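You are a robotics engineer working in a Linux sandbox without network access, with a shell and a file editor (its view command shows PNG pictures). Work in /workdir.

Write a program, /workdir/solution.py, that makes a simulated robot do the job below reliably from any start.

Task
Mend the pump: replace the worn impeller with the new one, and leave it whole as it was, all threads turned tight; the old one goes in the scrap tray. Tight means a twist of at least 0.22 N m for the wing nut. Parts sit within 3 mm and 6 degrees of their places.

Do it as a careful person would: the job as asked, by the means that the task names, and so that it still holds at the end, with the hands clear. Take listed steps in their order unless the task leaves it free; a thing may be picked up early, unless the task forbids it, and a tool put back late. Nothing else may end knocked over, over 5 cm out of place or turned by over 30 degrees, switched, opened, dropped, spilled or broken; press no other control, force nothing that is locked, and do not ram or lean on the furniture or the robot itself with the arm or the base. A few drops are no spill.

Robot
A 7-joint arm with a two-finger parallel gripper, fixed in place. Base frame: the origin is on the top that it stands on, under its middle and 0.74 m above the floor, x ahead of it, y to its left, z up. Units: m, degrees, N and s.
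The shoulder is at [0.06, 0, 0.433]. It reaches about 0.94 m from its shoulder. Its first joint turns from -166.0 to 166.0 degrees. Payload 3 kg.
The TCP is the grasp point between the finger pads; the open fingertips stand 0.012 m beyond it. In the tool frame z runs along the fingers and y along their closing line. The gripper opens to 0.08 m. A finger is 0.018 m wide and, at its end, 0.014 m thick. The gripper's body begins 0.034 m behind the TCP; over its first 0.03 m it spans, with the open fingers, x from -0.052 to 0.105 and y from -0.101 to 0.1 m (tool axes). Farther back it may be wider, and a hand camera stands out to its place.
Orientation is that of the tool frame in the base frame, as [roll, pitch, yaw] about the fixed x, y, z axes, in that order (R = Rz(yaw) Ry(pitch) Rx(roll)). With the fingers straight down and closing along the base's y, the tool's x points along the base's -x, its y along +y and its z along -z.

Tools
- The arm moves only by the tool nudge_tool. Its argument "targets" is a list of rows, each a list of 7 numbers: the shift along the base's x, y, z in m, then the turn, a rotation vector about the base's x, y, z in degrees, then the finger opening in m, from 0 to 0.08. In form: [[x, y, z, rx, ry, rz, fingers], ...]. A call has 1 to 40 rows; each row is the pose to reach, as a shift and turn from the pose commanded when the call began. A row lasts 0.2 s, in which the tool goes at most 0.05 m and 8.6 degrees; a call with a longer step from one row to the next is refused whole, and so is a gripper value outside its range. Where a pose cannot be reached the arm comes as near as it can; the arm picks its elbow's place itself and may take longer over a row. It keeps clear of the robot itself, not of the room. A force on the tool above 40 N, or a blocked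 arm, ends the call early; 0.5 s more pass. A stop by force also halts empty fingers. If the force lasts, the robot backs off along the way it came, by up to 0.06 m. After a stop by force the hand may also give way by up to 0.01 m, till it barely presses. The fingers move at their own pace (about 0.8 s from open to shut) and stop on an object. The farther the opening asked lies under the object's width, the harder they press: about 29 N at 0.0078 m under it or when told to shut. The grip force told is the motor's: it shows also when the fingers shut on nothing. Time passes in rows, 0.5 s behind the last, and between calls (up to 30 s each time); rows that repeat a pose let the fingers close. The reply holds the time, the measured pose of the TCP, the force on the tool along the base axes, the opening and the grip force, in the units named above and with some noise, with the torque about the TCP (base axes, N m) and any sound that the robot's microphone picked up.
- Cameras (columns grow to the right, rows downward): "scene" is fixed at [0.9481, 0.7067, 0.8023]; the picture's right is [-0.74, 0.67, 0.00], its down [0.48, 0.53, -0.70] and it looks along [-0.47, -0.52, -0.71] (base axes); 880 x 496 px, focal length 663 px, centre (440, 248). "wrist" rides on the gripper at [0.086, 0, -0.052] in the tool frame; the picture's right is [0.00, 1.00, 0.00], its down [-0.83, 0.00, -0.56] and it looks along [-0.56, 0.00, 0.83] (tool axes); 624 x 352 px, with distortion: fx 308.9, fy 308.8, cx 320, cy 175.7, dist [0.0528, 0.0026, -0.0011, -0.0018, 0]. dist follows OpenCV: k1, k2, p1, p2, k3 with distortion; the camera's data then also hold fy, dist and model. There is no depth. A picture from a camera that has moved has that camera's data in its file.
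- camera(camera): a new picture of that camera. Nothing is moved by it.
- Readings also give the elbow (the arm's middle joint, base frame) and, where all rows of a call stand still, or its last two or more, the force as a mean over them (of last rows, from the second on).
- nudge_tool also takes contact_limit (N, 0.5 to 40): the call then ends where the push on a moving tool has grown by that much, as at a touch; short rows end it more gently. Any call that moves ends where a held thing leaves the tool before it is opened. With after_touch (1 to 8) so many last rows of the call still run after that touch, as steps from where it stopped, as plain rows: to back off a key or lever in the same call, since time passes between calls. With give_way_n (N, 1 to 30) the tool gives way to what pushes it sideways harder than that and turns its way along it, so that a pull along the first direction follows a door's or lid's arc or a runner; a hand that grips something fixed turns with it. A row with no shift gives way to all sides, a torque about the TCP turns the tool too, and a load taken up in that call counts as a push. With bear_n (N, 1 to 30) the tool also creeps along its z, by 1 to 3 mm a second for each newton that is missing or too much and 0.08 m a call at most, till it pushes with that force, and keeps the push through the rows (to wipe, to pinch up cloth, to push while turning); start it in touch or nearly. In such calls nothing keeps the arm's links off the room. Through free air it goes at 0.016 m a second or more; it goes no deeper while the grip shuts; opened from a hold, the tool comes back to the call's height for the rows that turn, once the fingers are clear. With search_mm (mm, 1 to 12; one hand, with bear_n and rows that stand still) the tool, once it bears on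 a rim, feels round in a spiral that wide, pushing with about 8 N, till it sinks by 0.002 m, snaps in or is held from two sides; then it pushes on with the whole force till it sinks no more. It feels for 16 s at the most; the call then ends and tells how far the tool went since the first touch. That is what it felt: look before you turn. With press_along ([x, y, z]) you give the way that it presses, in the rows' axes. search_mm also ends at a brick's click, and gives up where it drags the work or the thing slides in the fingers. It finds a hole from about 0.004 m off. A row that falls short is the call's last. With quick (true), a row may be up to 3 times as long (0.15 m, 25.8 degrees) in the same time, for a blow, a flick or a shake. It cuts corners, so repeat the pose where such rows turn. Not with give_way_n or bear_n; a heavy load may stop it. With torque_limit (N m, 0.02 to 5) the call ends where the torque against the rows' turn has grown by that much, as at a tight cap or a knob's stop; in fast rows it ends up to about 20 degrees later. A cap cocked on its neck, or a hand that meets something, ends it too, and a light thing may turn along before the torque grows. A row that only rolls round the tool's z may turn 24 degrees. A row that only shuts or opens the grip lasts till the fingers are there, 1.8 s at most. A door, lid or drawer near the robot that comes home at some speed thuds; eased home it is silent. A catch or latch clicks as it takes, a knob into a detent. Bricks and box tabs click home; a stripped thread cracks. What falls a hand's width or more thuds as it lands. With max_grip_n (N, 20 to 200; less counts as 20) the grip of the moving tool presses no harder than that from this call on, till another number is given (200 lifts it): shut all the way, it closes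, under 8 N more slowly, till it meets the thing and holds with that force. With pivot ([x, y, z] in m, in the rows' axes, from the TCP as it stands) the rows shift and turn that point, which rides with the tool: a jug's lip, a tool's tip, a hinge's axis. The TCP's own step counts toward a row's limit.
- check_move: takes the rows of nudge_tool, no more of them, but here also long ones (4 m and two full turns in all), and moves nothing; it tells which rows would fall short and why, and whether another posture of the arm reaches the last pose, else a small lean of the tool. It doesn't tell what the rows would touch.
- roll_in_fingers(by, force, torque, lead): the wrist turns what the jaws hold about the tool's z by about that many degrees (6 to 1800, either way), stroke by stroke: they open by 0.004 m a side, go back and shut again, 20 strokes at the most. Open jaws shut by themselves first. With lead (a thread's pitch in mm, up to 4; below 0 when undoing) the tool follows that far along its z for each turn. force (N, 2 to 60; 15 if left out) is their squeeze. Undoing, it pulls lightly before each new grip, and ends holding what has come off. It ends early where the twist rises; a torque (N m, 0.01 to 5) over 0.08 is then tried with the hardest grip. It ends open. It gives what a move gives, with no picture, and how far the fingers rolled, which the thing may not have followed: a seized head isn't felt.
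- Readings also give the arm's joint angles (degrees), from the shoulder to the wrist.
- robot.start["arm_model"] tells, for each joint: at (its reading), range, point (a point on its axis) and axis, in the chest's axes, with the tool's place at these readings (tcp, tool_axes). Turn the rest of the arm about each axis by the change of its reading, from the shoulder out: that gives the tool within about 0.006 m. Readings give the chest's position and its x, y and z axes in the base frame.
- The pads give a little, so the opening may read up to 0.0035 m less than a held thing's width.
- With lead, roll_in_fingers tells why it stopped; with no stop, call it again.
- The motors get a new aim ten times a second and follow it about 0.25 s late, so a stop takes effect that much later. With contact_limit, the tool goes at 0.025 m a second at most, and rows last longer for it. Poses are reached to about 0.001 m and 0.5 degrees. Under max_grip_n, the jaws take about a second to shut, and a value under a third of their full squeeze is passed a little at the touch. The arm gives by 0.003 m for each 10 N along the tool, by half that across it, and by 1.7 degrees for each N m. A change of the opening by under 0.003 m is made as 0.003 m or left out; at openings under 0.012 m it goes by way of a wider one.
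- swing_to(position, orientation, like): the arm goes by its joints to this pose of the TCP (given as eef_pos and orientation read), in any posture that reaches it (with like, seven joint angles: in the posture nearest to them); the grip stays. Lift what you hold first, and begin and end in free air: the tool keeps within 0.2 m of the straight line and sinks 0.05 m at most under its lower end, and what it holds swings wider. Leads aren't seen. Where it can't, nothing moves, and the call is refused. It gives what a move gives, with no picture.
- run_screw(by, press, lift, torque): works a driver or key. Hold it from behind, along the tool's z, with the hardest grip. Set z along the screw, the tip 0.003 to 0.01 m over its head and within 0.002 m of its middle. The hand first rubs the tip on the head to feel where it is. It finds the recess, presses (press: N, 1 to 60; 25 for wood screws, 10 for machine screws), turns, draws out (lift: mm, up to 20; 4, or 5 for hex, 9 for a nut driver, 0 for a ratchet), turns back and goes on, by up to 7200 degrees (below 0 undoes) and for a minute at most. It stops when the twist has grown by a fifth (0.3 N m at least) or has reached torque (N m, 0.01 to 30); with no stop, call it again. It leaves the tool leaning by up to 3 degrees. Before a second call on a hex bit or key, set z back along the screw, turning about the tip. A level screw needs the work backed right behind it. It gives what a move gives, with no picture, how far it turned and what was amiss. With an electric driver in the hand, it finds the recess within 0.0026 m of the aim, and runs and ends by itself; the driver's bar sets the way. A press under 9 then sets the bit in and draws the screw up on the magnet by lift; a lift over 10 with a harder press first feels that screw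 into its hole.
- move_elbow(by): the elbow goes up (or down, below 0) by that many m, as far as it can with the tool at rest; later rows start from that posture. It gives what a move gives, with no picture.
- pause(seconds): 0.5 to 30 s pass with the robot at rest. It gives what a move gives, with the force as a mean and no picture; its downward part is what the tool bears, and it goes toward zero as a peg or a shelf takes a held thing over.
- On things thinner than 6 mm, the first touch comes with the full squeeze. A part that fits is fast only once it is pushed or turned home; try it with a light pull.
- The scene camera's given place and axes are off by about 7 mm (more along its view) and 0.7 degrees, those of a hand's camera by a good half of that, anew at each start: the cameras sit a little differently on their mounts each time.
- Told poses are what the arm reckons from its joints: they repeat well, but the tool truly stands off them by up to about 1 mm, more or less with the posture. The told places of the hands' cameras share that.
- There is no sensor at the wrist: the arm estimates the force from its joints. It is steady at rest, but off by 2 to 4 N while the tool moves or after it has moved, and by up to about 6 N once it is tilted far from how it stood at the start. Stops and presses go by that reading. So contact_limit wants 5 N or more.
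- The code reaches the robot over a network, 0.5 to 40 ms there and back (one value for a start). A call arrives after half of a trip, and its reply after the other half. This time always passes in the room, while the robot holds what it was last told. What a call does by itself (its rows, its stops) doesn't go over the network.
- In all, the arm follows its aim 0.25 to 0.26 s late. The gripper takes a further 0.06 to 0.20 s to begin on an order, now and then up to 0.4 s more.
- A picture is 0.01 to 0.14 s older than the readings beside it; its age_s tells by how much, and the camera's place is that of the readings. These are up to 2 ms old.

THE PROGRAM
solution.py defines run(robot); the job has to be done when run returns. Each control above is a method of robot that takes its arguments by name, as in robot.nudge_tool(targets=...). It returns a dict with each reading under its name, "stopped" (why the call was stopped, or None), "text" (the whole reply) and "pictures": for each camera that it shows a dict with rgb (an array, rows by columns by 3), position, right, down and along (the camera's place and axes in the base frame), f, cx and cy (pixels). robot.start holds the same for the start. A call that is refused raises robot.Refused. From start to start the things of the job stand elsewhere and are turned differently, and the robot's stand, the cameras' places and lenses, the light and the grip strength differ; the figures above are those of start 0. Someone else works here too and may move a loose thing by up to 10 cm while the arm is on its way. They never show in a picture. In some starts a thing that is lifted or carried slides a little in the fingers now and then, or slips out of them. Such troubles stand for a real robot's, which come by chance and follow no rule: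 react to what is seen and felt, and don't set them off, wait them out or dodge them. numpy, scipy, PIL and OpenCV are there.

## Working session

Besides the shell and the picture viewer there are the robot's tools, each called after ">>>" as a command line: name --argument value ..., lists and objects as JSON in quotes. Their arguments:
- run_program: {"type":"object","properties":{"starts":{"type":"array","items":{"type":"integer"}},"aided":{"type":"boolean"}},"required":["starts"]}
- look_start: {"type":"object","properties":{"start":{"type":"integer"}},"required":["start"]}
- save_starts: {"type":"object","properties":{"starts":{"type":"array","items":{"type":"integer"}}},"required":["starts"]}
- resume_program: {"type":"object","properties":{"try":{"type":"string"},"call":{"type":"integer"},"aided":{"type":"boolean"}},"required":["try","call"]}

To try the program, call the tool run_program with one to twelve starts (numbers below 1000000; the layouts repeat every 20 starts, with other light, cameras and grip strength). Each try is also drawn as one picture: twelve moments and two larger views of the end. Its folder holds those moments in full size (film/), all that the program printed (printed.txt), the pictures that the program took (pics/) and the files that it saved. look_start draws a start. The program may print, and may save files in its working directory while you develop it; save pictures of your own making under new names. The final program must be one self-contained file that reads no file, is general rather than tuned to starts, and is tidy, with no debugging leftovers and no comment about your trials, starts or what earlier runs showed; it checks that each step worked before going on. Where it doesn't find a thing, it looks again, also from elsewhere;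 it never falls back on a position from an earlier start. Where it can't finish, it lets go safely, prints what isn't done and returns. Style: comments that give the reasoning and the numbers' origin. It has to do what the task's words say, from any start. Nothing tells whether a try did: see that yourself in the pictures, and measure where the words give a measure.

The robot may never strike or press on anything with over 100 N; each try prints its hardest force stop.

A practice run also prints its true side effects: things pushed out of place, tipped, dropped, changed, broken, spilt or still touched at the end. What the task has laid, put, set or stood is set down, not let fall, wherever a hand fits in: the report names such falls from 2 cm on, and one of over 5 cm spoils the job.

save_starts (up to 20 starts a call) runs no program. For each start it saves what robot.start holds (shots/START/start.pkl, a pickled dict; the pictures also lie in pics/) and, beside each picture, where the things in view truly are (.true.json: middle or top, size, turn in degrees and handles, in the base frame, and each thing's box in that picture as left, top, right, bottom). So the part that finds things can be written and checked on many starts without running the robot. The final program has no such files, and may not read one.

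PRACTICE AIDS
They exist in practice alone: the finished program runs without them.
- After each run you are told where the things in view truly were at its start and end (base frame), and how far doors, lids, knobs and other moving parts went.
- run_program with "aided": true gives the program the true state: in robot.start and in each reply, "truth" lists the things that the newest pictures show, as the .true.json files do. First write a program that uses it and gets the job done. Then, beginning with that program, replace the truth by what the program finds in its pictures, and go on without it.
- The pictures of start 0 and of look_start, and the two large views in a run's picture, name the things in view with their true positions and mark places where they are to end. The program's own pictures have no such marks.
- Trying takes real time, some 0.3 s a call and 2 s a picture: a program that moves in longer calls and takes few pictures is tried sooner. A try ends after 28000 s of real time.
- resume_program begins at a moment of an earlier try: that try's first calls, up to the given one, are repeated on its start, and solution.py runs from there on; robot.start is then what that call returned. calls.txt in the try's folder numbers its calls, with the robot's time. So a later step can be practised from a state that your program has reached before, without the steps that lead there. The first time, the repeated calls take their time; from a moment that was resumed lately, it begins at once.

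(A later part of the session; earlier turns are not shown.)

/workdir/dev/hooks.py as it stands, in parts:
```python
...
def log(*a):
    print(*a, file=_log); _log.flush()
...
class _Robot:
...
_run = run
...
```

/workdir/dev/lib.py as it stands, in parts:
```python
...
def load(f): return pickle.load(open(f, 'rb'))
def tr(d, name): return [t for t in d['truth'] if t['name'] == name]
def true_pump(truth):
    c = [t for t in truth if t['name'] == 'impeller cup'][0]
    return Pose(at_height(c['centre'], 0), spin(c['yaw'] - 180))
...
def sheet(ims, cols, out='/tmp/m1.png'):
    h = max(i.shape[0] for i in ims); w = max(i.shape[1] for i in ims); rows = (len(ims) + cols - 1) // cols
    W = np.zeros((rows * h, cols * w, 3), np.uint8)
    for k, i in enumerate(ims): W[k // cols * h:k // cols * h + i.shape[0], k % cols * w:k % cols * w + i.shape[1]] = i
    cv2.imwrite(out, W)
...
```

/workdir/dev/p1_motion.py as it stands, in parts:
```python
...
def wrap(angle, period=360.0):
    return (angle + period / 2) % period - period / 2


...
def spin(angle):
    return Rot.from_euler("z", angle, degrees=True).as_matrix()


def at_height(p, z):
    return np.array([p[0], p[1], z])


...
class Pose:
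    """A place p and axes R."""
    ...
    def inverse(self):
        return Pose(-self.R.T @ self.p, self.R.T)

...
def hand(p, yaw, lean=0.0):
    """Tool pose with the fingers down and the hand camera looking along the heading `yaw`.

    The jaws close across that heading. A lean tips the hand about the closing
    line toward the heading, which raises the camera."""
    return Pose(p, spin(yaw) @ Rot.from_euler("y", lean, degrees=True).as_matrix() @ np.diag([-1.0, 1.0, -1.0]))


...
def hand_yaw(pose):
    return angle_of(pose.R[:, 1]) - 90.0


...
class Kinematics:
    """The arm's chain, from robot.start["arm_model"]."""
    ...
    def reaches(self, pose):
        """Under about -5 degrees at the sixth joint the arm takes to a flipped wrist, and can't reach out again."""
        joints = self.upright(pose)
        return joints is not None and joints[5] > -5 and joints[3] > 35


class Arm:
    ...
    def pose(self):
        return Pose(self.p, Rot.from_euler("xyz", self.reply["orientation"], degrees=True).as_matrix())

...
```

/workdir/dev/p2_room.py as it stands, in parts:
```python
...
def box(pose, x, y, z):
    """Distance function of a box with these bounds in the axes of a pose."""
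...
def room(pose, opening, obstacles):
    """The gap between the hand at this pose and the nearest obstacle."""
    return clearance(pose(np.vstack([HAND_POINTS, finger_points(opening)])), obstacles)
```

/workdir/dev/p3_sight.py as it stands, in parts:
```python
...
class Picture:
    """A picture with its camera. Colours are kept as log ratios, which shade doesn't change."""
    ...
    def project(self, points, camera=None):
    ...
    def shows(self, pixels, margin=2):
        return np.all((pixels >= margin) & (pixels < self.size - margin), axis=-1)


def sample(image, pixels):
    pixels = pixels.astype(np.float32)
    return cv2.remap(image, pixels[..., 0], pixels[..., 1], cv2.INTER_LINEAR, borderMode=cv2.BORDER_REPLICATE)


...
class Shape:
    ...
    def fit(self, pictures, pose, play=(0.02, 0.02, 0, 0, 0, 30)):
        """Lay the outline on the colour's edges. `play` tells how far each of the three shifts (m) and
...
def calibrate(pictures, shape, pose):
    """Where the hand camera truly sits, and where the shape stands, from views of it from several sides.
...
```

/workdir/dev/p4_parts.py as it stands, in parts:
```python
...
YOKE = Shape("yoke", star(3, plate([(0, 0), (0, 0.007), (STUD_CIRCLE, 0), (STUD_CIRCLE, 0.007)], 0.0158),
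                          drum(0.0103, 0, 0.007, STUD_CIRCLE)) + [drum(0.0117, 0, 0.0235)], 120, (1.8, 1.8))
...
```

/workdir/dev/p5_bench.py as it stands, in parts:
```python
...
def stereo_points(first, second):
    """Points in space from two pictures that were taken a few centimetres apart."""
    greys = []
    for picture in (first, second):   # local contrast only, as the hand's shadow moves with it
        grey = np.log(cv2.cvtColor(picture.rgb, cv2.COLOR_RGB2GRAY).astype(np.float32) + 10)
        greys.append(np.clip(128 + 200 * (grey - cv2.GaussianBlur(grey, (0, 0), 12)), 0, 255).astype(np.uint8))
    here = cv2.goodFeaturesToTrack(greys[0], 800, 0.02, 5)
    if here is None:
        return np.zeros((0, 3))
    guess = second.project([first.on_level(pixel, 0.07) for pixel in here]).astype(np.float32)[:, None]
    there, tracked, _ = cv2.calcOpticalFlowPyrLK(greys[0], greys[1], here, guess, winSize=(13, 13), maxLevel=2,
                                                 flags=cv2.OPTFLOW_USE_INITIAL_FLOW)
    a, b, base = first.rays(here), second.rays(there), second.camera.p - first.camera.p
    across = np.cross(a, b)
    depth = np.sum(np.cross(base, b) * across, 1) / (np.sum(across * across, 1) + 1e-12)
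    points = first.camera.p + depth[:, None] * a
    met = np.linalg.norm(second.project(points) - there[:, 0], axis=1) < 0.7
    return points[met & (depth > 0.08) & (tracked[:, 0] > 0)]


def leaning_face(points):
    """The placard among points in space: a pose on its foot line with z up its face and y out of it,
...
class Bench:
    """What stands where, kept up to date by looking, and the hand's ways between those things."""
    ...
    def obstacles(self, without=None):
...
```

>>> run_program --starts '[0,1,2,3,4,5,6,7,8,9,10,11]' --aided true

```text
start 0: the program crashed; ended at 31 s after 31 calls; force stops 0; side effects: none; picture: runs/011_start0/film.png
truly, at the start (base frame, m): new impeller middle [0.493, 0.064, 0.01], turned -174.0 degrees; impeller cup middle [0.48, 0.17, 0.076], turned 180.0 degrees; clamp yoke middle [0.48, 0.156, 0.105], turned 180.0 degrees; wing nut middle [0.48, 0.114, 0.109], turned 180.0 degrees; wing nut middle [0.529, 0.198, 0.109], turned 180.0 degrees; wing nut middle [0.432, 0.198, 0.109], turned 180.0 degrees; pump scrap top [0.81, 0.15, 0.004], turned 180.0 degrees
truly, at the end (base frame, m): new impeller middle [0.493, 0.064, 0.01], turned -174.0 degrees; impeller cup middle [0.48, 0.17, 0.076], turned 180.0 degrees; clamp yoke middle [0.48, 0.156, 0.105], turned 180.0 degrees; wing nut middle [0.48, 0.114, 0.109], turned 180.0 degrees; wing nut middle [0.529, 0.198, 0.109], turned 180.0 degrees; wing nut middle [0.432, 0.198, 0.109], turned 180.0 degrees; pump scrap top [0.81, 0.15, 0.004], turned 180.0 degrees; pump leaflet middle [0.409, -0.127, 0.133], turned -167.0 degrees; scrap tray middle [0.81, 0.15, 0.015], turned 180.0 degrees
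Traceback (most recent call last):
  File "solution.py", line 764, in run
    _run(_Robot(robot))
    ~~~~^^^^^^^^^^^^^^^
  File "solution.py", line 727, in run
    bench.survey()
    ~~~~~~~~~~~~^^
  File "solution.py", line 715, in survey
    points = np.vstack([stereo_points(*above[:2]), stereo_points(*above[2:])])
                        ~~~~~~~~~~~~~^^^^^^^^^^^^
  File "solution.py", line 582, in stereo_points
    there, tracked, _ = cv2.calcOpticalFlowPyrLK(greys[0], greys[1], here, guess, winSize=(13, 13), maxLevel=2,
                        ~~~~~~~~~~~~~~~~~~~~~~~~^^^^^^^^^^^^^^^^^^^^^^^^^^^^^^^^^^^^^^^^^^^^^^^^^^^^^^^^^^^^^^^
cv2.error: OpenCV(4.12.0) :-1: error: (-5:Bad argument) in function 'calcOpticalFlowPyrLK'
> Overload resolution failed:
>  - Layout of the output array nextPts is incompatible with cv::Mat
>  - Expected Ptr<cv::UMat> for argument 'nextPts'

start 1: the program crashed; ended at 26 s after 30 calls; force stops 0; side effects: none; picture: runs/011_start1/film.png
truly, at the start (base frame, m): new impeller middle [0.244, 0.119, 0.01], turned 36.0 degrees; impeller cup middle [0.48, 0.07, 0.076], turned 180.0 degrees; clamp yoke middle [0.48, 0.056, 0.105], turned 180.0 degrees; wing nut middle [0.48, 0.014, 0.109], turned -180.0 degrees; wing nut middle [0.528, 0.098, 0.109], turned -180.0 degrees; wing nut middle [0.432, 0.098, 0.109], turned -180.0 degrees; pump scrap top [0.81, 0.05, 0.004], turned 180.0 degrees; pump leaflet middle [0.611, -0.294, 0.133], turned 178.0 degrees; wire spool middle [0.418, -0.477, 0.323], turned -125.0 degrees
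truly, at the end (base frame, m): new impeller middle [0.244, 0.119, 0.01], turned 36.0 degrees; impeller cup middle [0.48, 0.07, 0.076], turned 180.0 degrees; clamp yoke middle [0.48, 0.056, 0.105], turned 180.0 degrees; wing nut middle [0.48, 0.014, 0.109], turned -180.0 degrees; wing nut middle [0.528, 0.098, 0.109], turned -180.0 degrees; wing nut middle [0.432, 0.098, 0.109], turned -180.0 degrees; pump scrap top [0.81, 0.05, 0.004], turned 180.0 degrees; scrap tray middle [0.81, 0.05, 0.015], turned 180.0 degrees; pump leaflet middle [0.611, -0.294, 0.133], turned 178.0 degrees
Traceback (most recent call last):
  File "solution.py", line 764, in run
    _run(_Robot(robot))
    ~~~~^^^^^^^^^^^^^^^
  File "solution.py", line 727, in run
    bench.survey()
    ~~~~~~~~~~~~^^
  File "solution.py", line 715, in survey
    points = np.vstack([stereo_points(*above[:2]), stereo_points(*above[2:])])
                        ~~~~~~~~~~~~~^^^^^^^^^^^^
  File "solution.py", line 582, in stereo_points
    there, tracked, _ = cv2.calcOpticalFlowPyrLK(greys[0], greys[1], here, guess, winSize=(13, 13), maxLevel=2,
                        ~~~~~~~~~~~~~~~~~~~~~~~~^^^^^^^^^^^^^^^^^^^^^^^^^^^^^^^^^^^^^^^^^^^^^^^^^^^^^^^^^^^^^^^
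cv2.error: OpenCV(4.12.0) :-1: error: (-5:Bad argument) in function 'calcOpticalFlowPyrLK'
> Overload resolution failed:
>  - Layout of the output array nextPts is incompatible with cv::Mat
>  - Expected Ptr<cv::UMat> for argument 'nextPts'

start 2: the program crashed; ended at 28 s after 31 calls; force stops 0; side effects: none; picture: runs/011_start2/film.png
truly, at the start (base frame, m): new impeller middle [0.283, 0.202, 0.01], turned -150.0 degrees; impeller cup middle [0.48, 0.07, 0.076], turned 180.0 degrees; clamp yoke middle [0.48, 0.056, 0.105], turned 180.0 degrees; wing nut middle [0.48, 0.014, 0.109], turned 180.0 degrees; wing nut middle [0.529, 0.098, 0.109], turned 180.0 degrees; wing nut middle [0.432, 0.098, 0.109], turned 180.0 degrees; pump scrap top [0.81, 0.05, 0.004], turned 180.0 degrees
truly, at the end (base frame, m): new impeller middle [0.283, 0.202, 0.01], turned -150.0 degrees; impeller cup middle [0.48, 0.07, 0.076], turned 180.0 degrees; clamp yoke middle [0.48, 0.056, 0.105], turned 180.0 degrees; wing nut middle [0.48, 0.014, 0.109], turned 180.0 degrees; wing nut middle [0.529, 0.098, 0.109], turned 180.0 degrees; wing nut middle [0.432, 0.098, 0.109], turned 180.0 degrees; pump scrap top [0.81, 0.05, 0.004], turned 180.0 degrees; pump leaflet middle [0.485, -0.239, 0.133], turned 173.0 degrees; scrap tray middle [0.81, 0.05, 0.015], turned 180.0 degrees
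Traceback (most recent call last):
  File "solution.py", line 764, in run
    _run(_Robot(robot))
    ~~~~^^^^^^^^^^^^^^^
  File "solution.py", line 727, in run
    bench.survey()
    ~~~~~~~~~~~~^^
  File "solution.py", line 715, in survey
    points = np.vstack([stereo_points(*above[:2]), stereo_points(*above[2:])])
                        ~~~~~~~~~~~~~^^^^^^^^^^^^
  File "solution.py", line 582, in stereo_points
    there, tracked, _ = cv2.calcOpticalFlowPyrLK(greys[0], greys[1], here, guess, winSize=(13, 13), maxLevel=2,
                        ~~~~~~~~~~~~~~~~~~~~~~~~^^^^^^^^^^^^^^^^^^^^^^^^^^^^^^^^^^^^^^^^^^^^^^^^^^^^^^^^^^^^^^^
cv2.error: OpenCV(4.12.0) :-1: error: (-5:Bad argument) in function 'calcOpticalFlowPyrLK'
> Overload resolution failed:
>  - Layout of the output array nextPts is incompatible with cv::Mat
>  - Expected Ptr<cv::UMat> for argument 'nextPts'

start 3: the program crashed; ended at 30 s after 31 calls; force stops 0; side effects: none; picture: runs/011_start3/film.png
truly, at the start (base frame, m): new impeller middle [0.484, -0.076, 0.01], turned -50.0 degrees; impeller cup middle [0.43, 0.12, 0.076], turned 180.0 degrees; clamp yoke middle [0.43, 0.106, 0.105], turned 180.0 degrees; wing nut middle [0.43, 0.064, 0.109], turned -180.0 degrees; wing nut middle [0.478, 0.148, 0.109], turned -180.0 degrees; wing nut middle [0.382, 0.148, 0.109], turned -180.0 degrees; pump scrap top [0.76, 0.1, 0.004], turned 180.0 degrees; pump leaflet middle [0.471, -0.241, 0.133], turned 178.0 degrees; wire spool middle [0.368, -0.427, 0.323], turned -125.0 degrees; penetrating oil can middle [0.57, -0.44, 0.381], turned 0.0 degrees; lid middle [0.57, -0.44, 0.453], turned 0.0 degrees
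truly, at the end (base frame, m): new impeller middle [0.484, -0.076, 0.01], turned -50.0 degrees; impeller cup middle [0.43, 0.12, 0.076], turned 180.0 degrees; clamp yoke middle [0.43, 0.106, 0.105], turned 180.0 degrees; wing nut middle [0.43, 0.064, 0.109], turned -180.0 degrees; wing nut middle [0.478, 0.148, 0.109], turned -180.0 degrees; wing nut middle [0.382, 0.148, 0.109], turned -180.0 degrees; pump leaflet middle [0.471, -0.241, 0.133], turned 178.0 degrees; scrap tray middle [0.76, 0.1, 0.015], turned 180.0 degrees
Traceback (most recent call last):
  File "solution.py", line 764, in run
    _run(_Robot(robot))
    ~~~~^^^^^^^^^^^^^^^
  File "solution.py", line 727, in run
    bench.survey()
    ~~~~~~~~~~~~^^
  File "solution.py", line 715, in survey
    points = np.vstack([stereo_points(*above[:2]), stereo_points(*above[2:])])
                        ~~~~~~~~~~~~~^^^^^^^^^^^^
  File "solution.py", line 582, in stereo_points
    there, tracked, _ = cv2.calcOpticalFlowPyrLK(greys[0], greys[1], here, guess, winSize=(13, 13), maxLevel=2,
                        ~~~~~~~~~~~~~~~~~~~~~~~~^^^^^^^^^^^^^^^^^^^^^^^^^^^^^^^^^^^^^^^^^^^^^^^^^^^^^^^^^^^^^^^
cv2.error: OpenCV(4.12.0) :-1: error: (-5:Bad argument) in function 'calcOpticalFlowPyrLK'
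> Overload resolution failed:
>  - Layout of the output array nextPts is incompatible with cv::Mat
>  - Expected Ptr<cv::UMat> for argument 'nextPts'

start 4: the program crashed; ended at 27 s after 31 calls; force stops 0; side effects: none; picture: runs/011_start4/film.png
truly, at the start (base frame, m): new impeller middle [0.319, 0.151, 0.01], turned 9.0 degrees; impeller cup middle [0.48, 0.12, 0.076], turned 180.0 degrees; clamp yoke middle [0.48, 0.106, 0.105], turned 180.0 degrees; wing nut middle [0.48, 0.064, 0.109], turned 180.0 degrees; wing nut middle [0.529, 0.148, 0.109], turned 180.0 degrees; wing nut middle [0.432, 0.148, 0.109], turned 180.0 degrees; pump scrap top [0.81, 0.1, 0.004], turned 180.0 degrees; pump leaflet middle [0.403, -0.16, 0.133], turned -176.0 degrees
truly, at the end (base frame, m): new impeller middle [0.319, 0.151, 0.01], turned 9.0 degrees; impeller cup middle [0.48, 0.12, 0.076], turned 180.0 degrees; clamp yoke middle [0.48, 0.106, 0.105], turned 180.0 degrees; wing nut middle [0.48, 0.064, 0.109], turned 180.0 degrees; wing nut middle [0.529, 0.148, 0.109], turned 180.0 degrees; wing nut middle [0.432, 0.148, 0.109], turned 180.0 degrees; pump scrap top [0.81, 0.1, 0.004], turned 180.0 degrees; pump leaflet middle [0.403, -0.16, 0.133], turned -176.0 degrees; scrap tray middle [0.81, 0.1, 0.015], turned 180.0 degrees
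Traceback (most recent call last):
  File "solution.py", line 764, in run
    _run(_Robot(robot))
    ~~~~^^^^^^^^^^^^^^^
  File "solution.py", line 727, in run
    bench.survey()
    ~~~~~~~~~~~~^^
  File "solution.py", line 715, in survey
    points = np.vstack([stereo_points(*above[:2]), stereo_points(*above[2:])])
                        ~~~~~~~~~~~~~^^^^^^^^^^^^
  File "solution.py", line 582, in stereo_points
    there, tracked, _ = cv2.calcOpticalFlowPyrLK(greys[0], greys[1], here, guess, winSize=(13, 13), maxLevel=2,
                        ~~~~~~~~~~~~~~~~~~~~~~~~^^^^^^^^^^^^^^^^^^^^^^^^^^^^^^^^^^^^^^^^^^^^^^^^^^^^^^^^^^^^^^^
cv2.error: OpenCV(4.12.0) :-1: error: (-5:Bad argument) in function 'calcOpticalFlowPyrLK'
> Overload resolution failed:
>  - Layout of the output array nextPts is incompatible with cv::Mat
>  - Expected Ptr<cv::UMat> for argument 'nextPts'

start 5: the program crashed; ended at 29 s after 30 calls; force stops 0; side effects: none; picture: runs/011_start5/film.png
truly, at the start (base frame, m): new impeller middle [0.277, 0.025, 0.01], turned 138.0 degrees; impeller cup middle [0.48, 0.07, 0.076], turned 180.0 degrees; clamp yoke middle [0.48, 0.056, 0.105], turned 180.0 degrees; wing nut middle [0.48, 0.014, 0.109], turned 180.0 degrees; wing nut middle [0.529, 0.098, 0.109], turned 180.0 degrees; wing nut middle [0.432, 0.098, 0.109], turned 180.0 degrees; pump scrap top [0.81, 0.05, 0.004], turned 180.0 degrees
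truly, at the end (base frame, m): new impeller middle [0.277, 0.025, 0.01], turned 138.0 degrees; impeller cup middle [0.48, 0.07, 0.076], turned 180.0 degrees; clamp yoke middle [0.48, 0.056, 0.105], turned 180.0 degrees; wing nut middle [0.48, 0.014, 0.109], turned 180.0 degrees; wing nut middle [0.529, 0.098, 0.109], turned 180.0 degrees; wing nut middle [0.432, 0.098, 0.109], turned 180.0 degrees; pump scrap top [0.81, 0.05, 0.004], turned 180.0 degrees; pump leaflet middle [0.587, -0.254, 0.133], turned -173.0 degrees; scrap tray middle [0.81, 0.05, 0.015], turned 180.0 degrees
Traceback (most recent call last):
  File "solution.py", line 764, in run
    _run(_Robot(robot))
    ~~~~^^^^^^^^^^^^^^^
  File "solution.py", line 727, in run
    bench.survey()
    ~~~~~~~~~~~~^^
  File "solution.py", line 715, in survey
    points = np.vstack([stereo_points(*above[:2]), stereo_points(*above[2:])])
                        ~~~~~~~~~~~~~^^^^^^^^^^^^
  File "solution.py", line 582, in stereo_points
    there, tracked, _ = cv2.calcOpticalFlowPyrLK(greys[0], greys[1], here, guess, winSize=(13, 13), maxLevel=2,
                        ~~~~~~~~~~~~~~~~~~~~~~~~^^^^^^^^^^^^^^^^^^^^^^^^^^^^^^^^^^^^^^^^^^^^^^^^^^^^^^^^^^^^^^^
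cv2.error: OpenCV(4.12.0) :-1: error: (-5:Bad argument) in function 'calcOpticalFlowPyrLK'
> Overload resolution failed:
>  - Layout of the output array nextPts is incompatible with cv::Mat
>  - Expected Ptr<cv::UMat> for argument 'nextPts'

start 6: the program crashed; ended at 28 s after 30 calls; force stops 0; side effects: none; picture: runs/011_start6/film.png
truly, at the start (base frame, m): new impeller middle [0.34, 0.243, 0.01], turned 87.0 degrees; impeller cup middle [0.29, 0.389, 0.076], turned -135.0 degrees; clamp yoke middle [0.3, 0.379, 0.105], turned -135.0 degrees; wing nut middle [0.33, 0.349, 0.109], turned -135.0 degrees; wing nut middle [0.304, 0.443, 0.109], turned -135.0 degrees; wing nut middle [0.236, 0.374, 0.109], turned -135.0 degrees; pump scrap top [0.537, 0.608, 0.004], turned -135.0 degrees
truly, at the end (base frame, m): new impeller middle [0.34, 0.243, 0.01], turned 87.0 degrees; impeller cup middle [0.29, 0.389, 0.076], turned -135.0 degrees; clamp yoke middle [0.3, 0.379, 0.105], turned -135.0 degrees; wing nut middle [0.33, 0.349, 0.109], turned -135.0 degrees; wing nut middle [0.304, 0.443, 0.109], turned -135.0 degrees; wing nut middle [0.236, 0.374, 0.109], turned -135.0 degrees; pump scrap top [0.537, 0.608, 0.004], turned -135.0 degrees; pump leaflet middle [0.534, 0.176, 0.133], turned -125.0 degrees; scrap tray middle [0.537, 0.608, 0.015], turned -135.0 degrees
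Traceback (most recent call last):
  File "solution.py", line 764, in run
    _run(_Robot(robot))
    ~~~~^^^^^^^^^^^^^^^
  File "solution.py", line 727, in run
    bench.survey()
    ~~~~~~~~~~~~^^
  File "solution.py", line 715, in survey
    points = np.vstack([stereo_points(*above[:2]), stereo_points(*above[2:])])
                        ~~~~~~~~~~~~~^^^^^^^^^^^^
  File "solution.py", line 582, in stereo_points
    there, tracked, _ = cv2.calcOpticalFlowPyrLK(greys[0], greys[1], here, guess, winSize=(13, 13), maxLevel=2,
                        ~~~~~~~~~~~~~~~~~~~~~~~~^^^^^^^^^^^^^^^^^^^^^^^^^^^^^^^^^^^^^^^^^^^^^^^^^^^^^^^^^^^^^^^
cv2.error: OpenCV(4.12.0) :-1: error: (-5:Bad argument) in function 'calcOpticalFlowPyrLK'
> Overload resolution failed:
>  - Layout of the output array nextPts is incompatible with cv::Mat
>  - Expected Ptr<cv::UMat> for argument 'nextPts'

start 7: the program crashed; ended at 28 s after 30 calls; force stops 0; side effects: none; picture: runs/011_start7/film.png
truly, at the start (base frame, m): new impeller middle [0.182, 0.474, 0.01], turned -173.0 degrees; impeller cup middle [0.29, 0.389, 0.076], turned -135.0 degrees; clamp yoke middle [0.3, 0.379, 0.105], turned -135.0 degrees; wing nut middle [0.329, 0.349, 0.109], turned -135.0 degrees; wing nut middle [0.304, 0.443, 0.109], turned -135.0 degrees; wing nut middle [0.236, 0.374, 0.109], turned -135.0 degrees; pump scrap top [0.537, 0.608, 0.004], turned -135.0 degrees; pump leaflet middle [0.517, 0.187, 0.133], turned -132.0 degrees; wire spool middle [0.633, -0.042, 0.323], turned -80.0 degrees; penetrating oil can middle [0.785, 0.092, 0.381], turned 45.0 degrees; lid middle [0.785, 0.092, 0.453], turned 45.0 degrees
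truly, at the end (base frame, m): new impeller middle [0.182, 0.474, 0.01], turned -173.0 degrees; impeller cup middle [0.29, 0.389, 0.076], turned -135.0 degrees; clamp yoke middle [0.3, 0.379, 0.105], turned -135.0 degrees; wing nut middle [0.329, 0.349, 0.109], turned -135.0 degrees; wing nut middle [0.304, 0.443, 0.109], turned -135.0 degrees; wing nut middle [0.236, 0.374, 0.109], turned -135.0 degrees; pump scrap top [0.537, 0.608, 0.004], turned -135.0 degrees; pump leaflet middle [0.517, 0.187, 0.133], turned -132.0 degrees; scrap tray middle [0.537, 0.608, 0.015], turned -135.0 degrees
Traceback (most recent call last):
  File "solution.py", line 764, in run
    _run(_Robot(robot))
    ~~~~^^^^^^^^^^^^^^^
  File "solution.py", line 727, in run
    bench.survey()
    ~~~~~~~~~~~~^^
  File "solution.py", line 715, in survey
    points = np.vstack([stereo_points(*above[:2]), stereo_points(*above[2:])])
                        ~~~~~~~~~~~~~^^^^^^^^^^^^
  File "solution.py", line 582, in stereo_points
    there, tracked, _ = cv2.calcOpticalFlowPyrLK(greys[0], greys[1], here, guess, winSize=(13, 13), maxLevel=2,
                        ~~~~~~~~~~~~~~~~~~~~~~~~^^^^^^^^^^^^^^^^^^^^^^^^^^^^^^^^^^^^^^^^^^^^^^^^^^^^^^^^^^^^^^^
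cv2.error: OpenCV(4.12.0) :-1: error: (-5:Bad argument) in function 'calcOpticalFlowPyrLK'
> Overload resolution failed:
>  - Layout of the output array nextPts is incompatible with cv::Mat
>  - Expected Ptr<cv::UMat> for argument 'nextPts'

start 8: the program crashed; ended at 27 s after 30 calls; force stops 0; side effects: none; picture: runs/011_start8/film.png
truly, at the start (base frame, m): new impeller middle [0.267, 0.219, 0.01], turned 6.0 degrees; impeller cup middle [0.48, 0.17, 0.076], turned 180.0 degrees; clamp yoke middle [0.48, 0.156, 0.105], turned 180.0 degrees; wing nut middle [0.48, 0.114, 0.109], turned -180.0 degrees; wing nut middle [0.528, 0.198, 0.109], turned -180.0 degrees; wing nut middle [0.432, 0.198, 0.109], turned -180.0 degrees; pump scrap top [0.81, 0.15, 0.004], turned 180.0 degrees; pump leaflet middle [0.517, -0.121, 0.133], turned 165.0 degrees; wire spool middle [0.418, -0.377, 0.323], turned -125.0 degrees; penetrating oil can middle [0.62, -0.39, 0.381], turned 0.0 degrees; wire spool middle [0.34, -0.377, 0.323], turned 139.0 degrees; wire spool middle [0.26, -0.377, 0.323], turned 117.0 degrees
truly, at the end (base frame, m): new impeller middle [0.267, 0.219, 0.01], turned 6.0 degrees; impeller cup middle [0.48, 0.17, 0.076], turned 180.0 degrees; clamp yoke middle [0.48, 0.156, 0.105], turned 180.0 degrees; wing nut middle [0.48, 0.114, 0.109], turned -180.0 degrees; wing nut middle [0.528, 0.198, 0.109], turned -180.0 degrees; wing nut middle [0.432, 0.198, 0.109], turned -180.0 degrees; pump scrap top [0.81, 0.15, 0.004], turned 180.0 degrees; pump leaflet middle [0.517, -0.121, 0.133], turned 165.0 degrees; scrap tray middle [0.81, 0.15, 0.015], turned 180.0 degrees
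Traceback (most recent call last):
  File "solution.py", line 764, in run
    _run(_Robot(robot))
    ~~~~^^^^^^^^^^^^^^^
  File "solution.py", line 727, in run
    bench.survey()
    ~~~~~~~~~~~~^^
  File "solution.py", line 715, in survey
    points = np.vstack([stereo_points(*above[:2]), stereo_points(*above[2:])])
                        ~~~~~~~~~~~~~^^^^^^^^^^^^
  File "solution.py", line 582, in stereo_points
    there, tracked, _ = cv2.calcOpticalFlowPyrLK(greys[0], greys[1], here, guess, winSize=(13, 13), maxLevel=2,
                        ~~~~~~~~~~~~~~~~~~~~~~~~^^^^^^^^^^^^^^^^^^^^^^^^^^^^^^^^^^^^^^^^^^^^^^^^^^^^^^^^^^^^^^^
cv2.error: OpenCV(4.12.0) :-1: error: (-5:Bad argument) in function 'calcOpticalFlowPyrLK'
> Overload resolution failed:
>  - Layout of the output array nextPts is incompatible with cv::Mat
>  - Expected Ptr<cv::UMat> for argument 'nextPts'

start 9: the program crashed; ended at 28 s after 30 calls; force stops 0; side effects: none; picture: runs/011_start9/film.png
truly, at the start (base frame, m): new impeller middle [0.348, 0.395, 0.01], turned 94.0 degrees; impeller cup middle [0.219, 0.46, 0.076], turned -135.0 degrees; clamp yoke middle [0.229, 0.45, 0.105], turned -135.0 degrees; wing nut middle [0.259, 0.42, 0.109], turned -135.0 degrees; wing nut middle [0.234, 0.514, 0.109], turned -135.0 degrees; wing nut middle [0.165, 0.445, 0.109], turned -135.0 degrees; pump scrap top [0.467, 0.679, 0.004], turned -135.0 degrees
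truly, at the end (base frame, m): new impeller middle [0.348, 0.395, 0.01], turned 94.0 degrees; impeller cup middle [0.219, 0.46, 0.076], turned -135.0 degrees; clamp yoke middle [0.229, 0.45, 0.105], turned -135.0 degrees; wing nut middle [0.259, 0.42, 0.109], turned -135.0 degrees; wing nut middle [0.234, 0.514, 0.109], turned -135.0 degrees; wing nut middle [0.165, 0.445, 0.109], turned -135.0 degrees; pump scrap top [0.467, 0.679, 0.004], turned -135.0 degrees; pump leaflet middle [0.432, 0.222, 0.133], turned -129.0 degrees; scrap tray middle [0.467, 0.679, 0.015], turned -135.0 degrees
Traceback (most recent call last):
  File "solution.py", line 764, in run
    _run(_Robot(robot))
    ~~~~^^^^^^^^^^^^^^^
  File "solution.py", line 727, in run
    bench.survey()
    ~~~~~~~~~~~~^^
  File "solution.py", line 715, in survey
    points = np.vstack([stereo_points(*above[:2]), stereo_points(*above[2:])])
                        ~~~~~~~~~~~~~^^^^^^^^^^^^
  File "solution.py", line 582, in stereo_points
    there, tracked, _ = cv2.calcOpticalFlowPyrLK(greys[0], greys[1], here, guess, winSize=(13, 13), maxLevel=2,
                        ~~~~~~~~~~~~~~~~~~~~~~~~^^^^^^^^^^^^^^^^^^^^^^^^^^^^^^^^^^^^^^^^^^^^^^^^^^^^^^^^^^^^^^^
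cv2.error: OpenCV(4.12.0) :-1: error: (-5:Bad argument) in function 'calcOpticalFlowPyrLK'
> Overload resolution failed:
>  - Layout of the output array nextPts is incompatible with cv::Mat
>  - Expected Ptr<cv::UMat> for argument 'nextPts'

start 10: the program crashed; ended at 27 s after 30 calls; force stops 0; side effects: none; picture: runs/011_start10/film.png
truly, at the start (base frame, m): new impeller middle [0.447, 0.304, 0.01], turned 4.0 degrees; impeller cup middle [0.48, 0.17, 0.076], turned 180.0 degrees; clamp yoke middle [0.48, 0.156, 0.105], turned 180.0 degrees; wing nut middle [0.48, 0.114, 0.109], turned 180.0 degrees; wing nut middle [0.529, 0.198, 0.109], turned 180.0 degrees; wing nut middle [0.432, 0.198, 0.109], turned 180.0 degrees; pump scrap top [0.81, 0.15, 0.004], turned 180.0 degrees
truly, at the end (base frame, m): new impeller middle [0.447, 0.304, 0.01], turned 4.0 degrees; impeller cup middle [0.48, 0.17, 0.076], turned 180.0 degrees; clamp yoke middle [0.48, 0.156, 0.105], turned 180.0 degrees; wing nut middle [0.48, 0.114, 0.109], turned 180.0 degrees; wing nut middle [0.529, 0.198, 0.109], turned 180.0 degrees; wing nut middle [0.432, 0.198, 0.109], turned 180.0 degrees; pump scrap top [0.81, 0.15, 0.004], turned 180.0 degrees; pump leaflet middle [0.507, -0.125, 0.133], turned -169.0 degrees; scrap tray middle [0.81, 0.15, 0.015], turned 180.0 degrees
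Traceback (most recent call last):
  File "solution.py", line 764, in run
    _run(_Robot(robot))
    ~~~~^^^^^^^^^^^^^^^
  File "solution.py", line 727, in run
    bench.survey()
    ~~~~~~~~~~~~^^
  File "solution.py", line 715, in survey
    points = np.vstack([stereo_points(*above[:2]), stereo_points(*above[2:])])
                        ~~~~~~~~~~~~~^^^^^^^^^^^^
  File "solution.py", line 582, in stereo_points
    there, tracked, _ = cv2.calcOpticalFlowPyrLK(greys[0], greys[1], here, guess, winSize=(13, 13), maxLevel=2,
                        ~~~~~~~~~~~~~~~~~~~~~~~~^^^^^^^^^^^^^^^^^^^^^^^^^^^^^^^^^^^^^^^^^^^^^^^^^^^^^^^^^^^^^^^
cv2.error: OpenCV(4.12.0) :-1: error: (-5:Bad argument) in function 'calcOpticalFlowPyrLK'
> Overload resolution failed:
>  - Layout of the output array nextPts is incompatible with cv::Mat
>  - Expected Ptr<cv::UMat> for argument 'nextPts'

start 11: the program crashed; ended at 27 s after 30 calls; force stops 0; side effects: none; picture: runs/011_start11/film.png
truly, at the start (base frame, m): new impeller middle [0.194, 0.269, 0.01], turned -36.0 degrees; impeller cup middle [0.48, 0.17, 0.076], turned 180.0 degrees; clamp yoke middle [0.48, 0.156, 0.105], turned 180.0 degrees; wing nut middle [0.48, 0.114, 0.109], turned 180.0 degrees; wing nut middle [0.529, 0.198, 0.109], turned 180.0 degrees; wing nut middle [0.432, 0.198, 0.109], turned 180.0 degrees; pump scrap top [0.81, 0.15, 0.004], turned 180.0 degrees
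truly, at the end (base frame, m): new impeller middle [0.194, 0.269, 0.01], turned -36.0 degrees; impeller cup middle [0.48, 0.17, 0.076], turned 180.0 degrees; clamp yoke middle [0.48, 0.156, 0.105], turned 180.0 degrees; wing nut middle [0.48, 0.114, 0.109], turned 180.0 degrees; wing nut middle [0.529, 0.198, 0.109], turned 180.0 degrees; wing nut middle [0.432, 0.198, 0.109], turned 180.0 degrees; pump scrap top [0.81, 0.15, 0.004], turned 180.0 degrees; pump leaflet middle [0.538, -0.073, 0.133], turned 177.0 degrees; scrap tray middle [0.81, 0.15, 0.015], turned 180.0 degrees
Traceback (most recent call last):
  File "solution.py", line 764, in run
    _run(_Robot(robot))
    ~~~~^^^^^^^^^^^^^^^
  File "solution.py", line 727, in run
    bench.survey()
    ~~~~~~~~~~~~^^
  File "solution.py", line 715, in survey
    points = np.vstack([stereo_points(*above[:2]), stereo_points(*above[2:])])
                        ~~~~~~~~~~~~~^^^^^^^^^^^^
  File "solution.py", line 582, in stereo_points
    there, tracked, _ = cv2.calcOpticalFlowPyrLK(greys[0], greys[1], here, guess, winSize=(13, 13), maxLevel=2,
                        ~~~~~~~~~~~~~~~~~~~~~~~~^^^^^^^^^^^^^^^^^^^^^^^^^^^^^^^^^^^^^^^^^^^^^^^^^^^^^^^^^^^^^^^
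cv2.error: OpenCV(4.12.0) :-1: error: (-5:Bad argument) in function 'calcOpticalFlowPyrLK'
> Overload resolution failed:
>  - Layout of the output array nextPts is incompatible with cv::Mat
>  - Expected Ptr<cv::UMat> for argument 'nextPts'
```

```bash
cd /workdir; sed -i 's/for pixel in here\]).astype(np.float32)\[:, None\]/for pixel in here]).astype(np.float32, order="C")[:, None]/' dev/p5_bench.py
python3 - <<'EOF'
s=open('/workdir/dev/hooks.py').read()
s=s.replace('''    _run(_Robot(robot))
''','''    try: _run(_Robot(robot))
    except Exception as e:
        import traceback; log(traceback.format_exc()); print('CRASH', repr(e)[:150])
''')
open('/workdir/dev/hooks.py','w').write(s)
EOF
cat >> dev/lib.py <<'EOF'
def survey_of(run):
    fs=sorted(glob.glob(f'/workdir/runs/{run}/c*.pkl')); ds=[load(f) for f in fs[:14]]
    k=[i for i,d in enumerate(ds) if 'survey' in d['where'] and 'find_pump' not in d['where']][:9]
    P=true_pump(ds[k[0]]['truth']); w=Picture(ds[0]['pic']).white
    pics=[Picture(ds[i]['pic'],white=w) for i in k]
    q0,_=YOKE.fit(pics[:4],Pose(at_height(P.p,0.093),spin(P.yaw+30)))
    m,q,share=calibrate(pics,YOKE,q0)
    return m,w,P,q,pics,[ds[i] for i in k],share
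EOF
cat > /tmp/t8.py <<'EOF'
exec(open('/workdir/dev/lib.py').read())
ims=[]
for s in range(12):
    m,w,P,q,pics,ds,share=survey_of(f'011_start{s}')
    print(s,(m.p*1000).round(1),Rot.from_matrix(m.R).as_rotvec(degrees=True).round(2),'err',(P.inverse()(q.p)*1000).round(1)[:2],round(wrap(q.yaw-P.yaw-30,120),2),round(share,2),end=' | ')
    points=np.vstack([stereo_points(*pics[:2]),stereo_points(*pics[2:4])])
    apart=np.linalg.norm(points[:,:2]-P.p[:2],axis=1)>0.12
    sel=points[apart&(points[:,2]>0.012)&(points[:,2]<0.25)]
    pose,(lo,hi)=leaning_face(sel)
    L=[t for d in ds for t in tr(d,'pump leaflet')][0]; T=Pose(at_height(L['centre'],0),spin(L['yaw']-180))
    a,b=T.inverse()(pose([[lo,0,0],[hi,0,0]]))
    print(len(sel),'ends',(a*1000).round()[:2],(b*1000).round()[:2],'lean %.1f'%np.degrees(np.arcsin(pose.R[2,1])))
    if s in (0,3,8,11):
        im=np.ascontiguousarray(pics[0].rgb[...,::-1])
        for p,u in zip(points,pics[0].project(points)):
            on=abs(pose.inverse()(p)[1])<0.007 and p[2]>0.012
            cv2.circle(im,tuple(u.astype(int)),2,(0,255,0) if on else (255,0,0) if abs(p[2])<0.012 else (0,0,255),-1)
        ims.append(im)
sheet(ims,2)
EOF
time python3 /tmp/t8.py
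```

```text
0 [ 0.8 -0.5 -5. ] [-0.55  0.3  -0.16] err [ 0.2 -0.1] 0.0 0.67 | Traceback (most recent call last):
  File "/tmp/t8.py", line 6, in <module>
    points=np.vstack([stereo_points(*pics[:2]),stereo_points(*pics[2:4])])
                      ~~~~~~~~~~~~~^^^^^^^^^^^
  File "/workdir/dev/p5_bench.py", line 15, in stereo_points
    there, tracked, _ = cv2.calcOpticalFlowPyrLK(greys[0], greys[1], here, guess, winSize=(13, 13), maxLevel=2,
                        ~~~~~~~~~~~~~~~~~~~~~~~~^^^^^^^^^^^^^^^^^^^^^^^^^^^^^^^^^^^^^^^^^^^^^^^^^^^^^^^^^^^^^^^
                                                 flags=cv2.OPTFLOW_USE_INITIAL_FLOW)
                                                 ^^^^^^^^^^^^^^^^^^^^^^^^^^^^^^^^^^^
cv2.error: OpenCV(4.12.0) :-1: error: (-5:Bad argument) in function 'calcOpticalFlowPyrLK'
> Overload resolution failed:
>  - Layout of the output array nextPts is incompatible with cv::Mat
>  - Expected Ptr<cv::UMat> for argument 'nextPts'


real	0m0.785s
user	0m1.208s
sys	0m0.060s
```

View /tmp/m1.png

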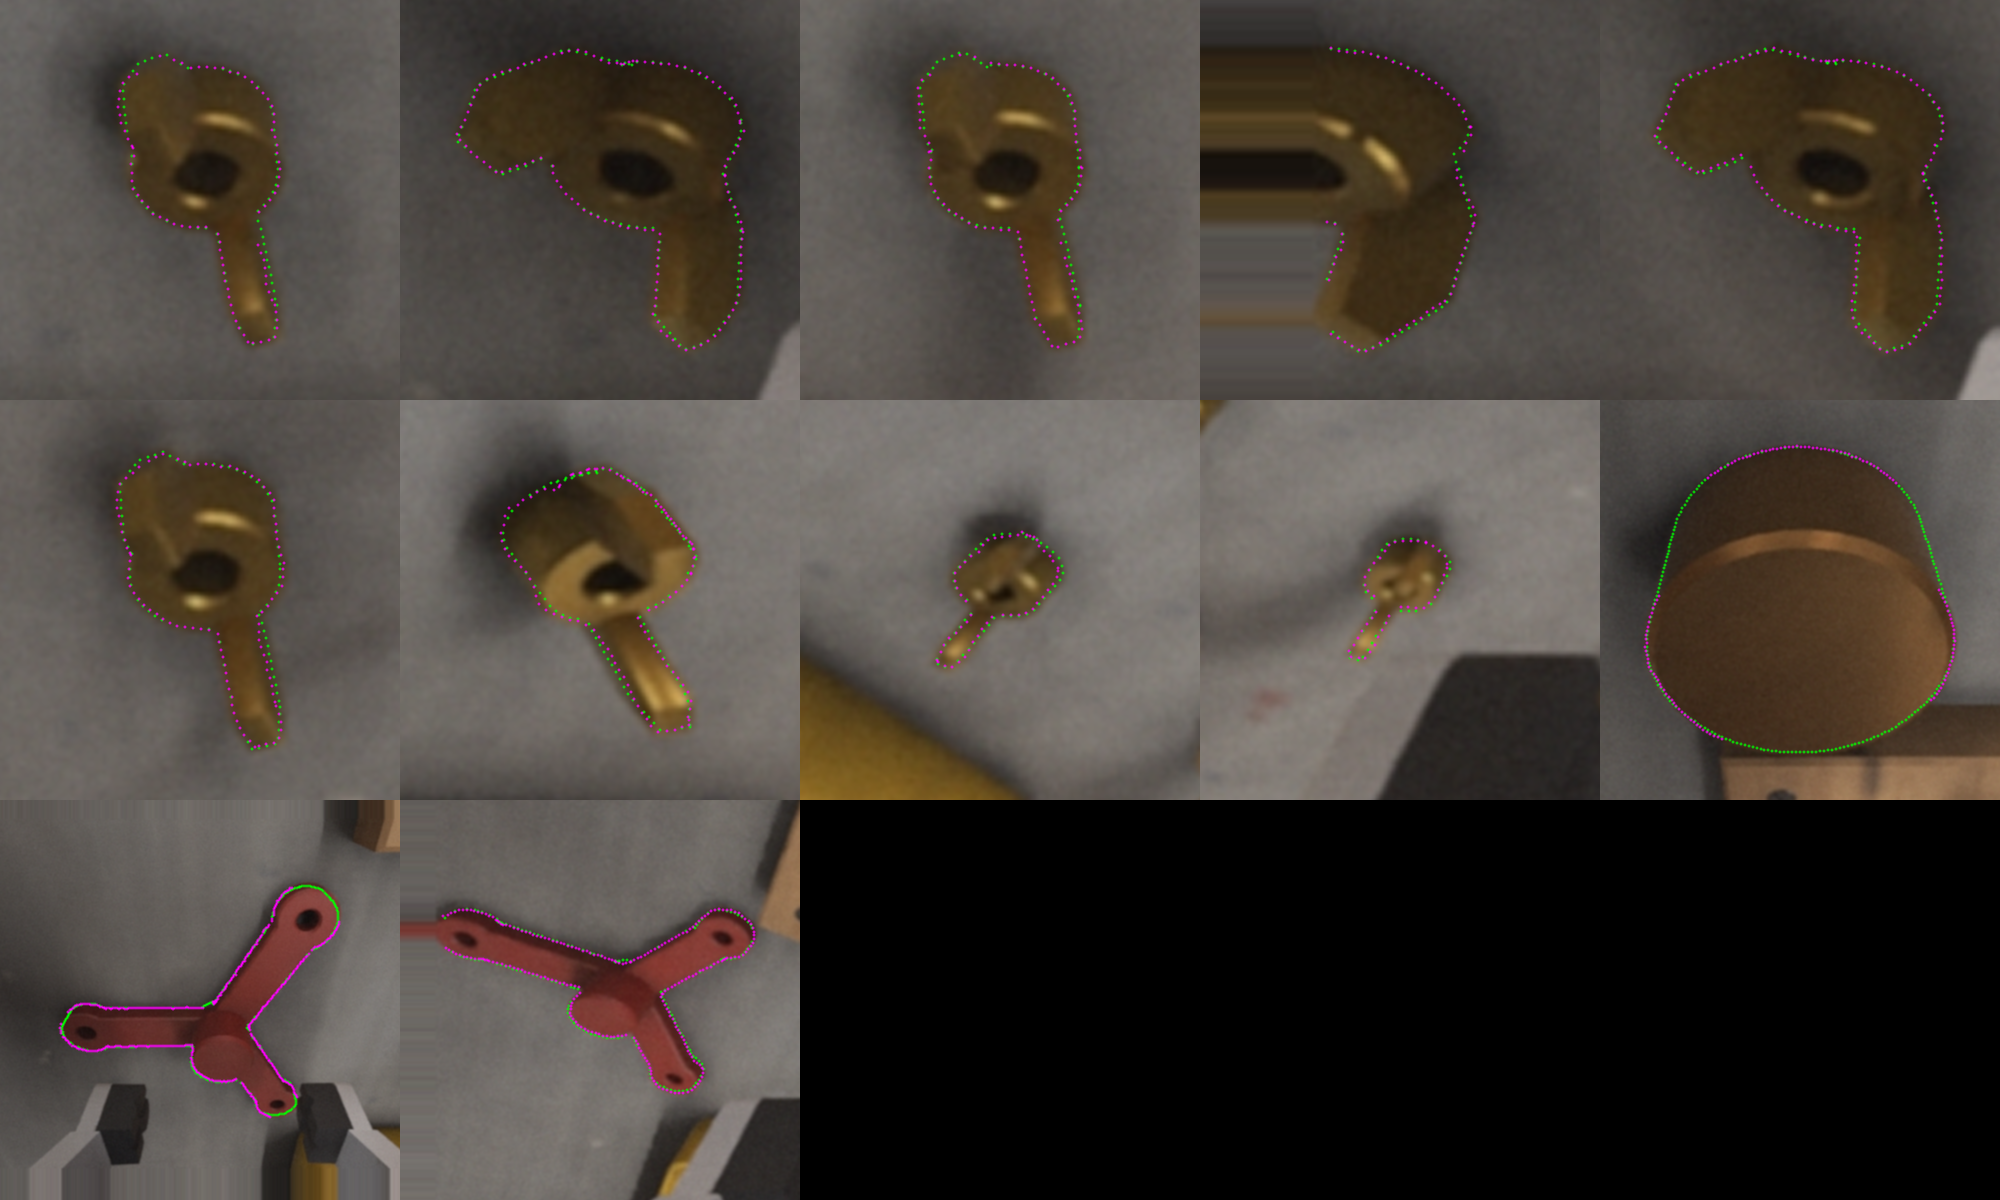

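```bash
cd /workdir; sed -i 's/.astype(np.float32, order="C")\[:, None\]/.astype(np.float32).reshape(here.shape)/' dev/p5_bench.py; time python3 /tmp/t8.py
```

```text
0 [ 0.8 -0.5 -5. ] [-0.55  0.3  -0.16] err [ 0.2 -0.1] 0.0 0.67 | 292 ends [-38. 101.] [196. 102.] lean 30.2
1 [-2.4  1.4 -2.2] [-0.24  0.52 -0.04] err [ 0.3 -0.3] 0.12 0.65 | 127 ends [-185.   92.] [65. 91.] lean 27.6
2 [-0.5  3.9 -6.2] [-0.04  0.17 -0.34] err [ 0.3 -0.2] -0.07 0.68 | 344 ends [-193.   99.] [197.  99.] lean 29.5
3 [-1.8  2.6 -3.2] [-0.14 -0.28 -0.28] err [-0.2 -0.4] -0.03 0.68 | 248 ends [-165.  100.] [180. 102.] lean 31.2
4 [-4.2  2.4  2.2] [ 0.11  0.12 -0.26] err [ 0.4 -0.6] 0.07 0.67 | 278 ends [-58. 103.] [198. 101.] lean 30.3
5 [-2.2  0.3 -1.9] [-0.46  0.04 -0.39] err [-0.3 -0.2] 0.14 0.63 | 221 ends [-194.   94.] [139.  95.] lean 28.9
6 [-1.6 -3.5  0.4] [ 0.17 -0.08  0.02] err [ 0.1 -0. ] -0.06 0.69 | 291 ends [-141.  102.] [202.  98.] lean 33.1
7 [-0.8  4.6  8. ] [-0.23  0.13 -0.  ] err [-0.6 -0.1] -0.01 0.7 | 325 ends [-157.   99.] [174. 103.] lean 31.1
8 [ 0.2 -3.3  1.3] [0.18 0.   0.36] err [-0.  -0.1] 0.11 0.7 | 373 ends [-187.   96.] [175. 101.] lean 30.2
9 [-1.   0.7 -3.5] [-0.45  0.3  -0.17] err [ 0.4 -0.2] -0.06 0.67 | 241 ends [-59.  98.] [197.  98.] lean 28.9
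10 [ 0.6 -4.  -2.9] [-0.03  0.19 -0.3 ] err [1.1 0. ] 0.25 0.56 | 325 ends [-113.  102.] [197. 105.] lean 29.8
11 [  0.5  -3.5 -10.5] [ 0.01 -0.01 -0.32] err [-0.7 -0.1] -0.03 0.65 | 450 ends [-184.   99.] [193. 104.] lean 30.5
real	0m4.947s
user	0m8.905s
sys	0m0.084s
```

```bash
cd /workdir; cat > /tmp/t9.py <<'EOF'
exec(open('/workdir/dev/lib.py').read())
from scipy.optimize import minimize
for s in (0,2,6,8,11):
    m,w,P,q,pics,ds,share=survey_of(f'011_start{s}')
    L=[t for d in ds for t in tr(d,'pump leaflet')][0]; T=Pose(at_height(L['centre'],0),spin(L['yaw']-180))
    G=[]
    for p in (pics[0],pics[3]):
        g=np.log(cv2.cvtColor(p.rgb,cv2.COLOR_RGB2GRAY).astype(np.float32)+10); G.append(cv2.GaussianBlur(g,(0,0),1.2)-cv2.GaussianBlur(g,(0,0),8))
    X,S=np.meshgrid(np.arange(-0.2,0.2,0.002),np.arange(0.01,0.2,0.002))
    def cost(v):
        y0,a,k=v; pts=T(np.stack([X,y0*1e-3+np.radians(k)*X-S*np.sin(np.radians(a)),S*np.cos(np.radians(a))],-1))
        u=[p.project(pts) for p in (pics[0],pics[3])]; ok=pics[0].shows(u[0])&pics[3].shows(u[1])&(u[0][...,1]<260)&(u[1][...,1]<260)
        a,b=sample(G[0],u[0])[ok],sample(G[1],u[1])[ok]; return -np.corrcoef(a,b)[0,1]
    r=minimize(cost,[99,29,0],method='Nelder-Mead',options=dict(initial_simplex=[[99,29,0],[96,29,0],[99,27,0],[99,29,1]])); print(s,r.x.round(1),round(r.fun,2))
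EOF
python3 /tmp/t9.py
cat > /tmp/t10.py <<'EOF'
exec(open('/workdir/dev/lib.py').read())
import itertools
for s in range(20):
    st=load(f'shots/{s}/start.pkl'); truth=sum([json.load(open(f'shots/{s}/pics/000_{c}.true.json'))['things'] for c in ('scene','wrist')],[])
    for f in glob.glob(f'runs/01[01]_start{s}/*.pkl')[:12]: truth+=[t for t in load(f)['truth'] if t['name']=='pump leaflet']
    P=true_pump(truth); I=[t for t in truth if t['name']=='new impeller'][0]; L=[t for t in truth if t['name']=='pump leaflet']
    class A: pass
    b=Bench(None); b.pump=P; b.clamped=False; K=Kinematics(st)
    if L:
        L=L[0]; T=Pose(at_height(L['centre'],0),spin(L['yaw']-180)); F=T@Pose([0,0.098,0],Rot.from_euler('x',29,degrees=True).as_matrix())
        b.furniture.append(box(F,(-0.21,0.21),(-0.25,0.002),(-0.2,0.3)))
    ob=b.obstacles(); res=[]
    for dy in range(0,360,10):
        for lean in (0,15,-15,30,-30,45):
            g=hand(at_height(I['centre'],0.023),I['yaw']+dy,lean); res.append((room(g,0.056,ob),dy,lean,g))
    res.sort(key=lambda r:-r[0]); out=[]
    for name,f in (('any',lambda r:1),('aligned',lambda r:r[1]%60==30),('upright',lambda r:r[2]==0),('exact',lambda r:r[2]==0 and r[1]%60==30)):
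        r=next((r for r in res if f(r) and K.reaches(r[3])),None)
        out.append('%s %s'%(name,None if r is None else '%.0f(y%d l%d)'%(r[0]*1000,wrap(hand_yaw(r[3])-P.yaw),r[2])))
    print(s,'L' if L else '-',P.inverse()(I['centre']).round(3)[:2],*out)
EOF
python3 /tmp/t10.py
```

```text
0 [99.2 29.9  0. ] -0.95
2 [98.5 29.7 -0.3] -0.93
6 [99.6 30.8 -0.2] -0.95
8 [98.2 29.9  0.7] -0.97
11 [99.5 29.8  0.4] -0.95
0 L [ 0.013 -0.106] any -0(y-44 l0) aligned -4(y-24 l15) upright -0(y-44 l0) exact -7(y156 l0)
1 L [-0.236  0.049] any 38(y-144 l-30) aligned 22(y-54 l45) upright None exact None
2 L [-0.197  0.132] any 60(y-170 l-15) aligned 52(y0 l30) upright None exact None
3 L [ 0.054 -0.196] any 37(y-100 l0) aligned 28(y-80 l0) upright 37(y-100 l0) exact 28(y-80 l0)
4 L [-0.161  0.031] any 23(y19 l15) aligned 17(y99 l45) upright None exact None
5 L [-0.203 -0.045] any 40(y38 l30) aligned 38(y-12 l30) upright None exact None
6 L [-0.068 -0.139] any 41(y-78 l15) aligned 20(y72 l15) upright None exact None
7 L [-0.016  0.136] any 50(y92 l45) aligned 39(y-68 l0) upright 40(y-78 l0) exact 39(y-68 l0)
8 L [-0.213  0.049] any 45(y-4 l30) aligned 41(y-24 l30) upright None exact None
9 L [ 0.045 -0.137] any 30(y-101 l15) aligned 30(y-101 l15) upright 16(y-101 l0) exact 16(y-101 l0)
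10 L [-0.033  0.134] any 47(y94 l45) aligned 47(y94 l45) upright 36(y-76 l0) exact -2(y34 l0)
11 L [-0.286  0.099] any 41(y-136 l-30) aligned 40(y-126 l-30) upright None exact None
12 L [-0.047 -0.129] any 8(y-92 l15) aligned 5(y-102 l15) upright None exact None
13 L [-0.132  0.131] any 60(y114 l45) aligned 52(y135 l45) upright None exact None
14 - [ 0.178 -0.101] any 74(y-24 l30) aligned 62(y-174 l-15) upright 55(y116 l0) exact 52(y126 l0)
15 L [-0.25  -0.006] any 40(y-27 l45) aligned 25(y173 l-30) upright None exact None
16 - [ 0.054 -0.147] any 60(y86 l-30) aligned 52(y106 l-30) upright 40(y116 l0) exact 37(y106 l0)
17 L [-0.163 -0.156] any 44(y-78 l15) aligned 39(y-68 l15) upright None exact None
18 L [-0.195 -0.063] any 19(y37 l30) aligned 15(y47 l30) upright None exact None
19 L [-0.193  0.117] any 47(y-165 l-15) aligned 27(y55 l45) upright None exact None
```

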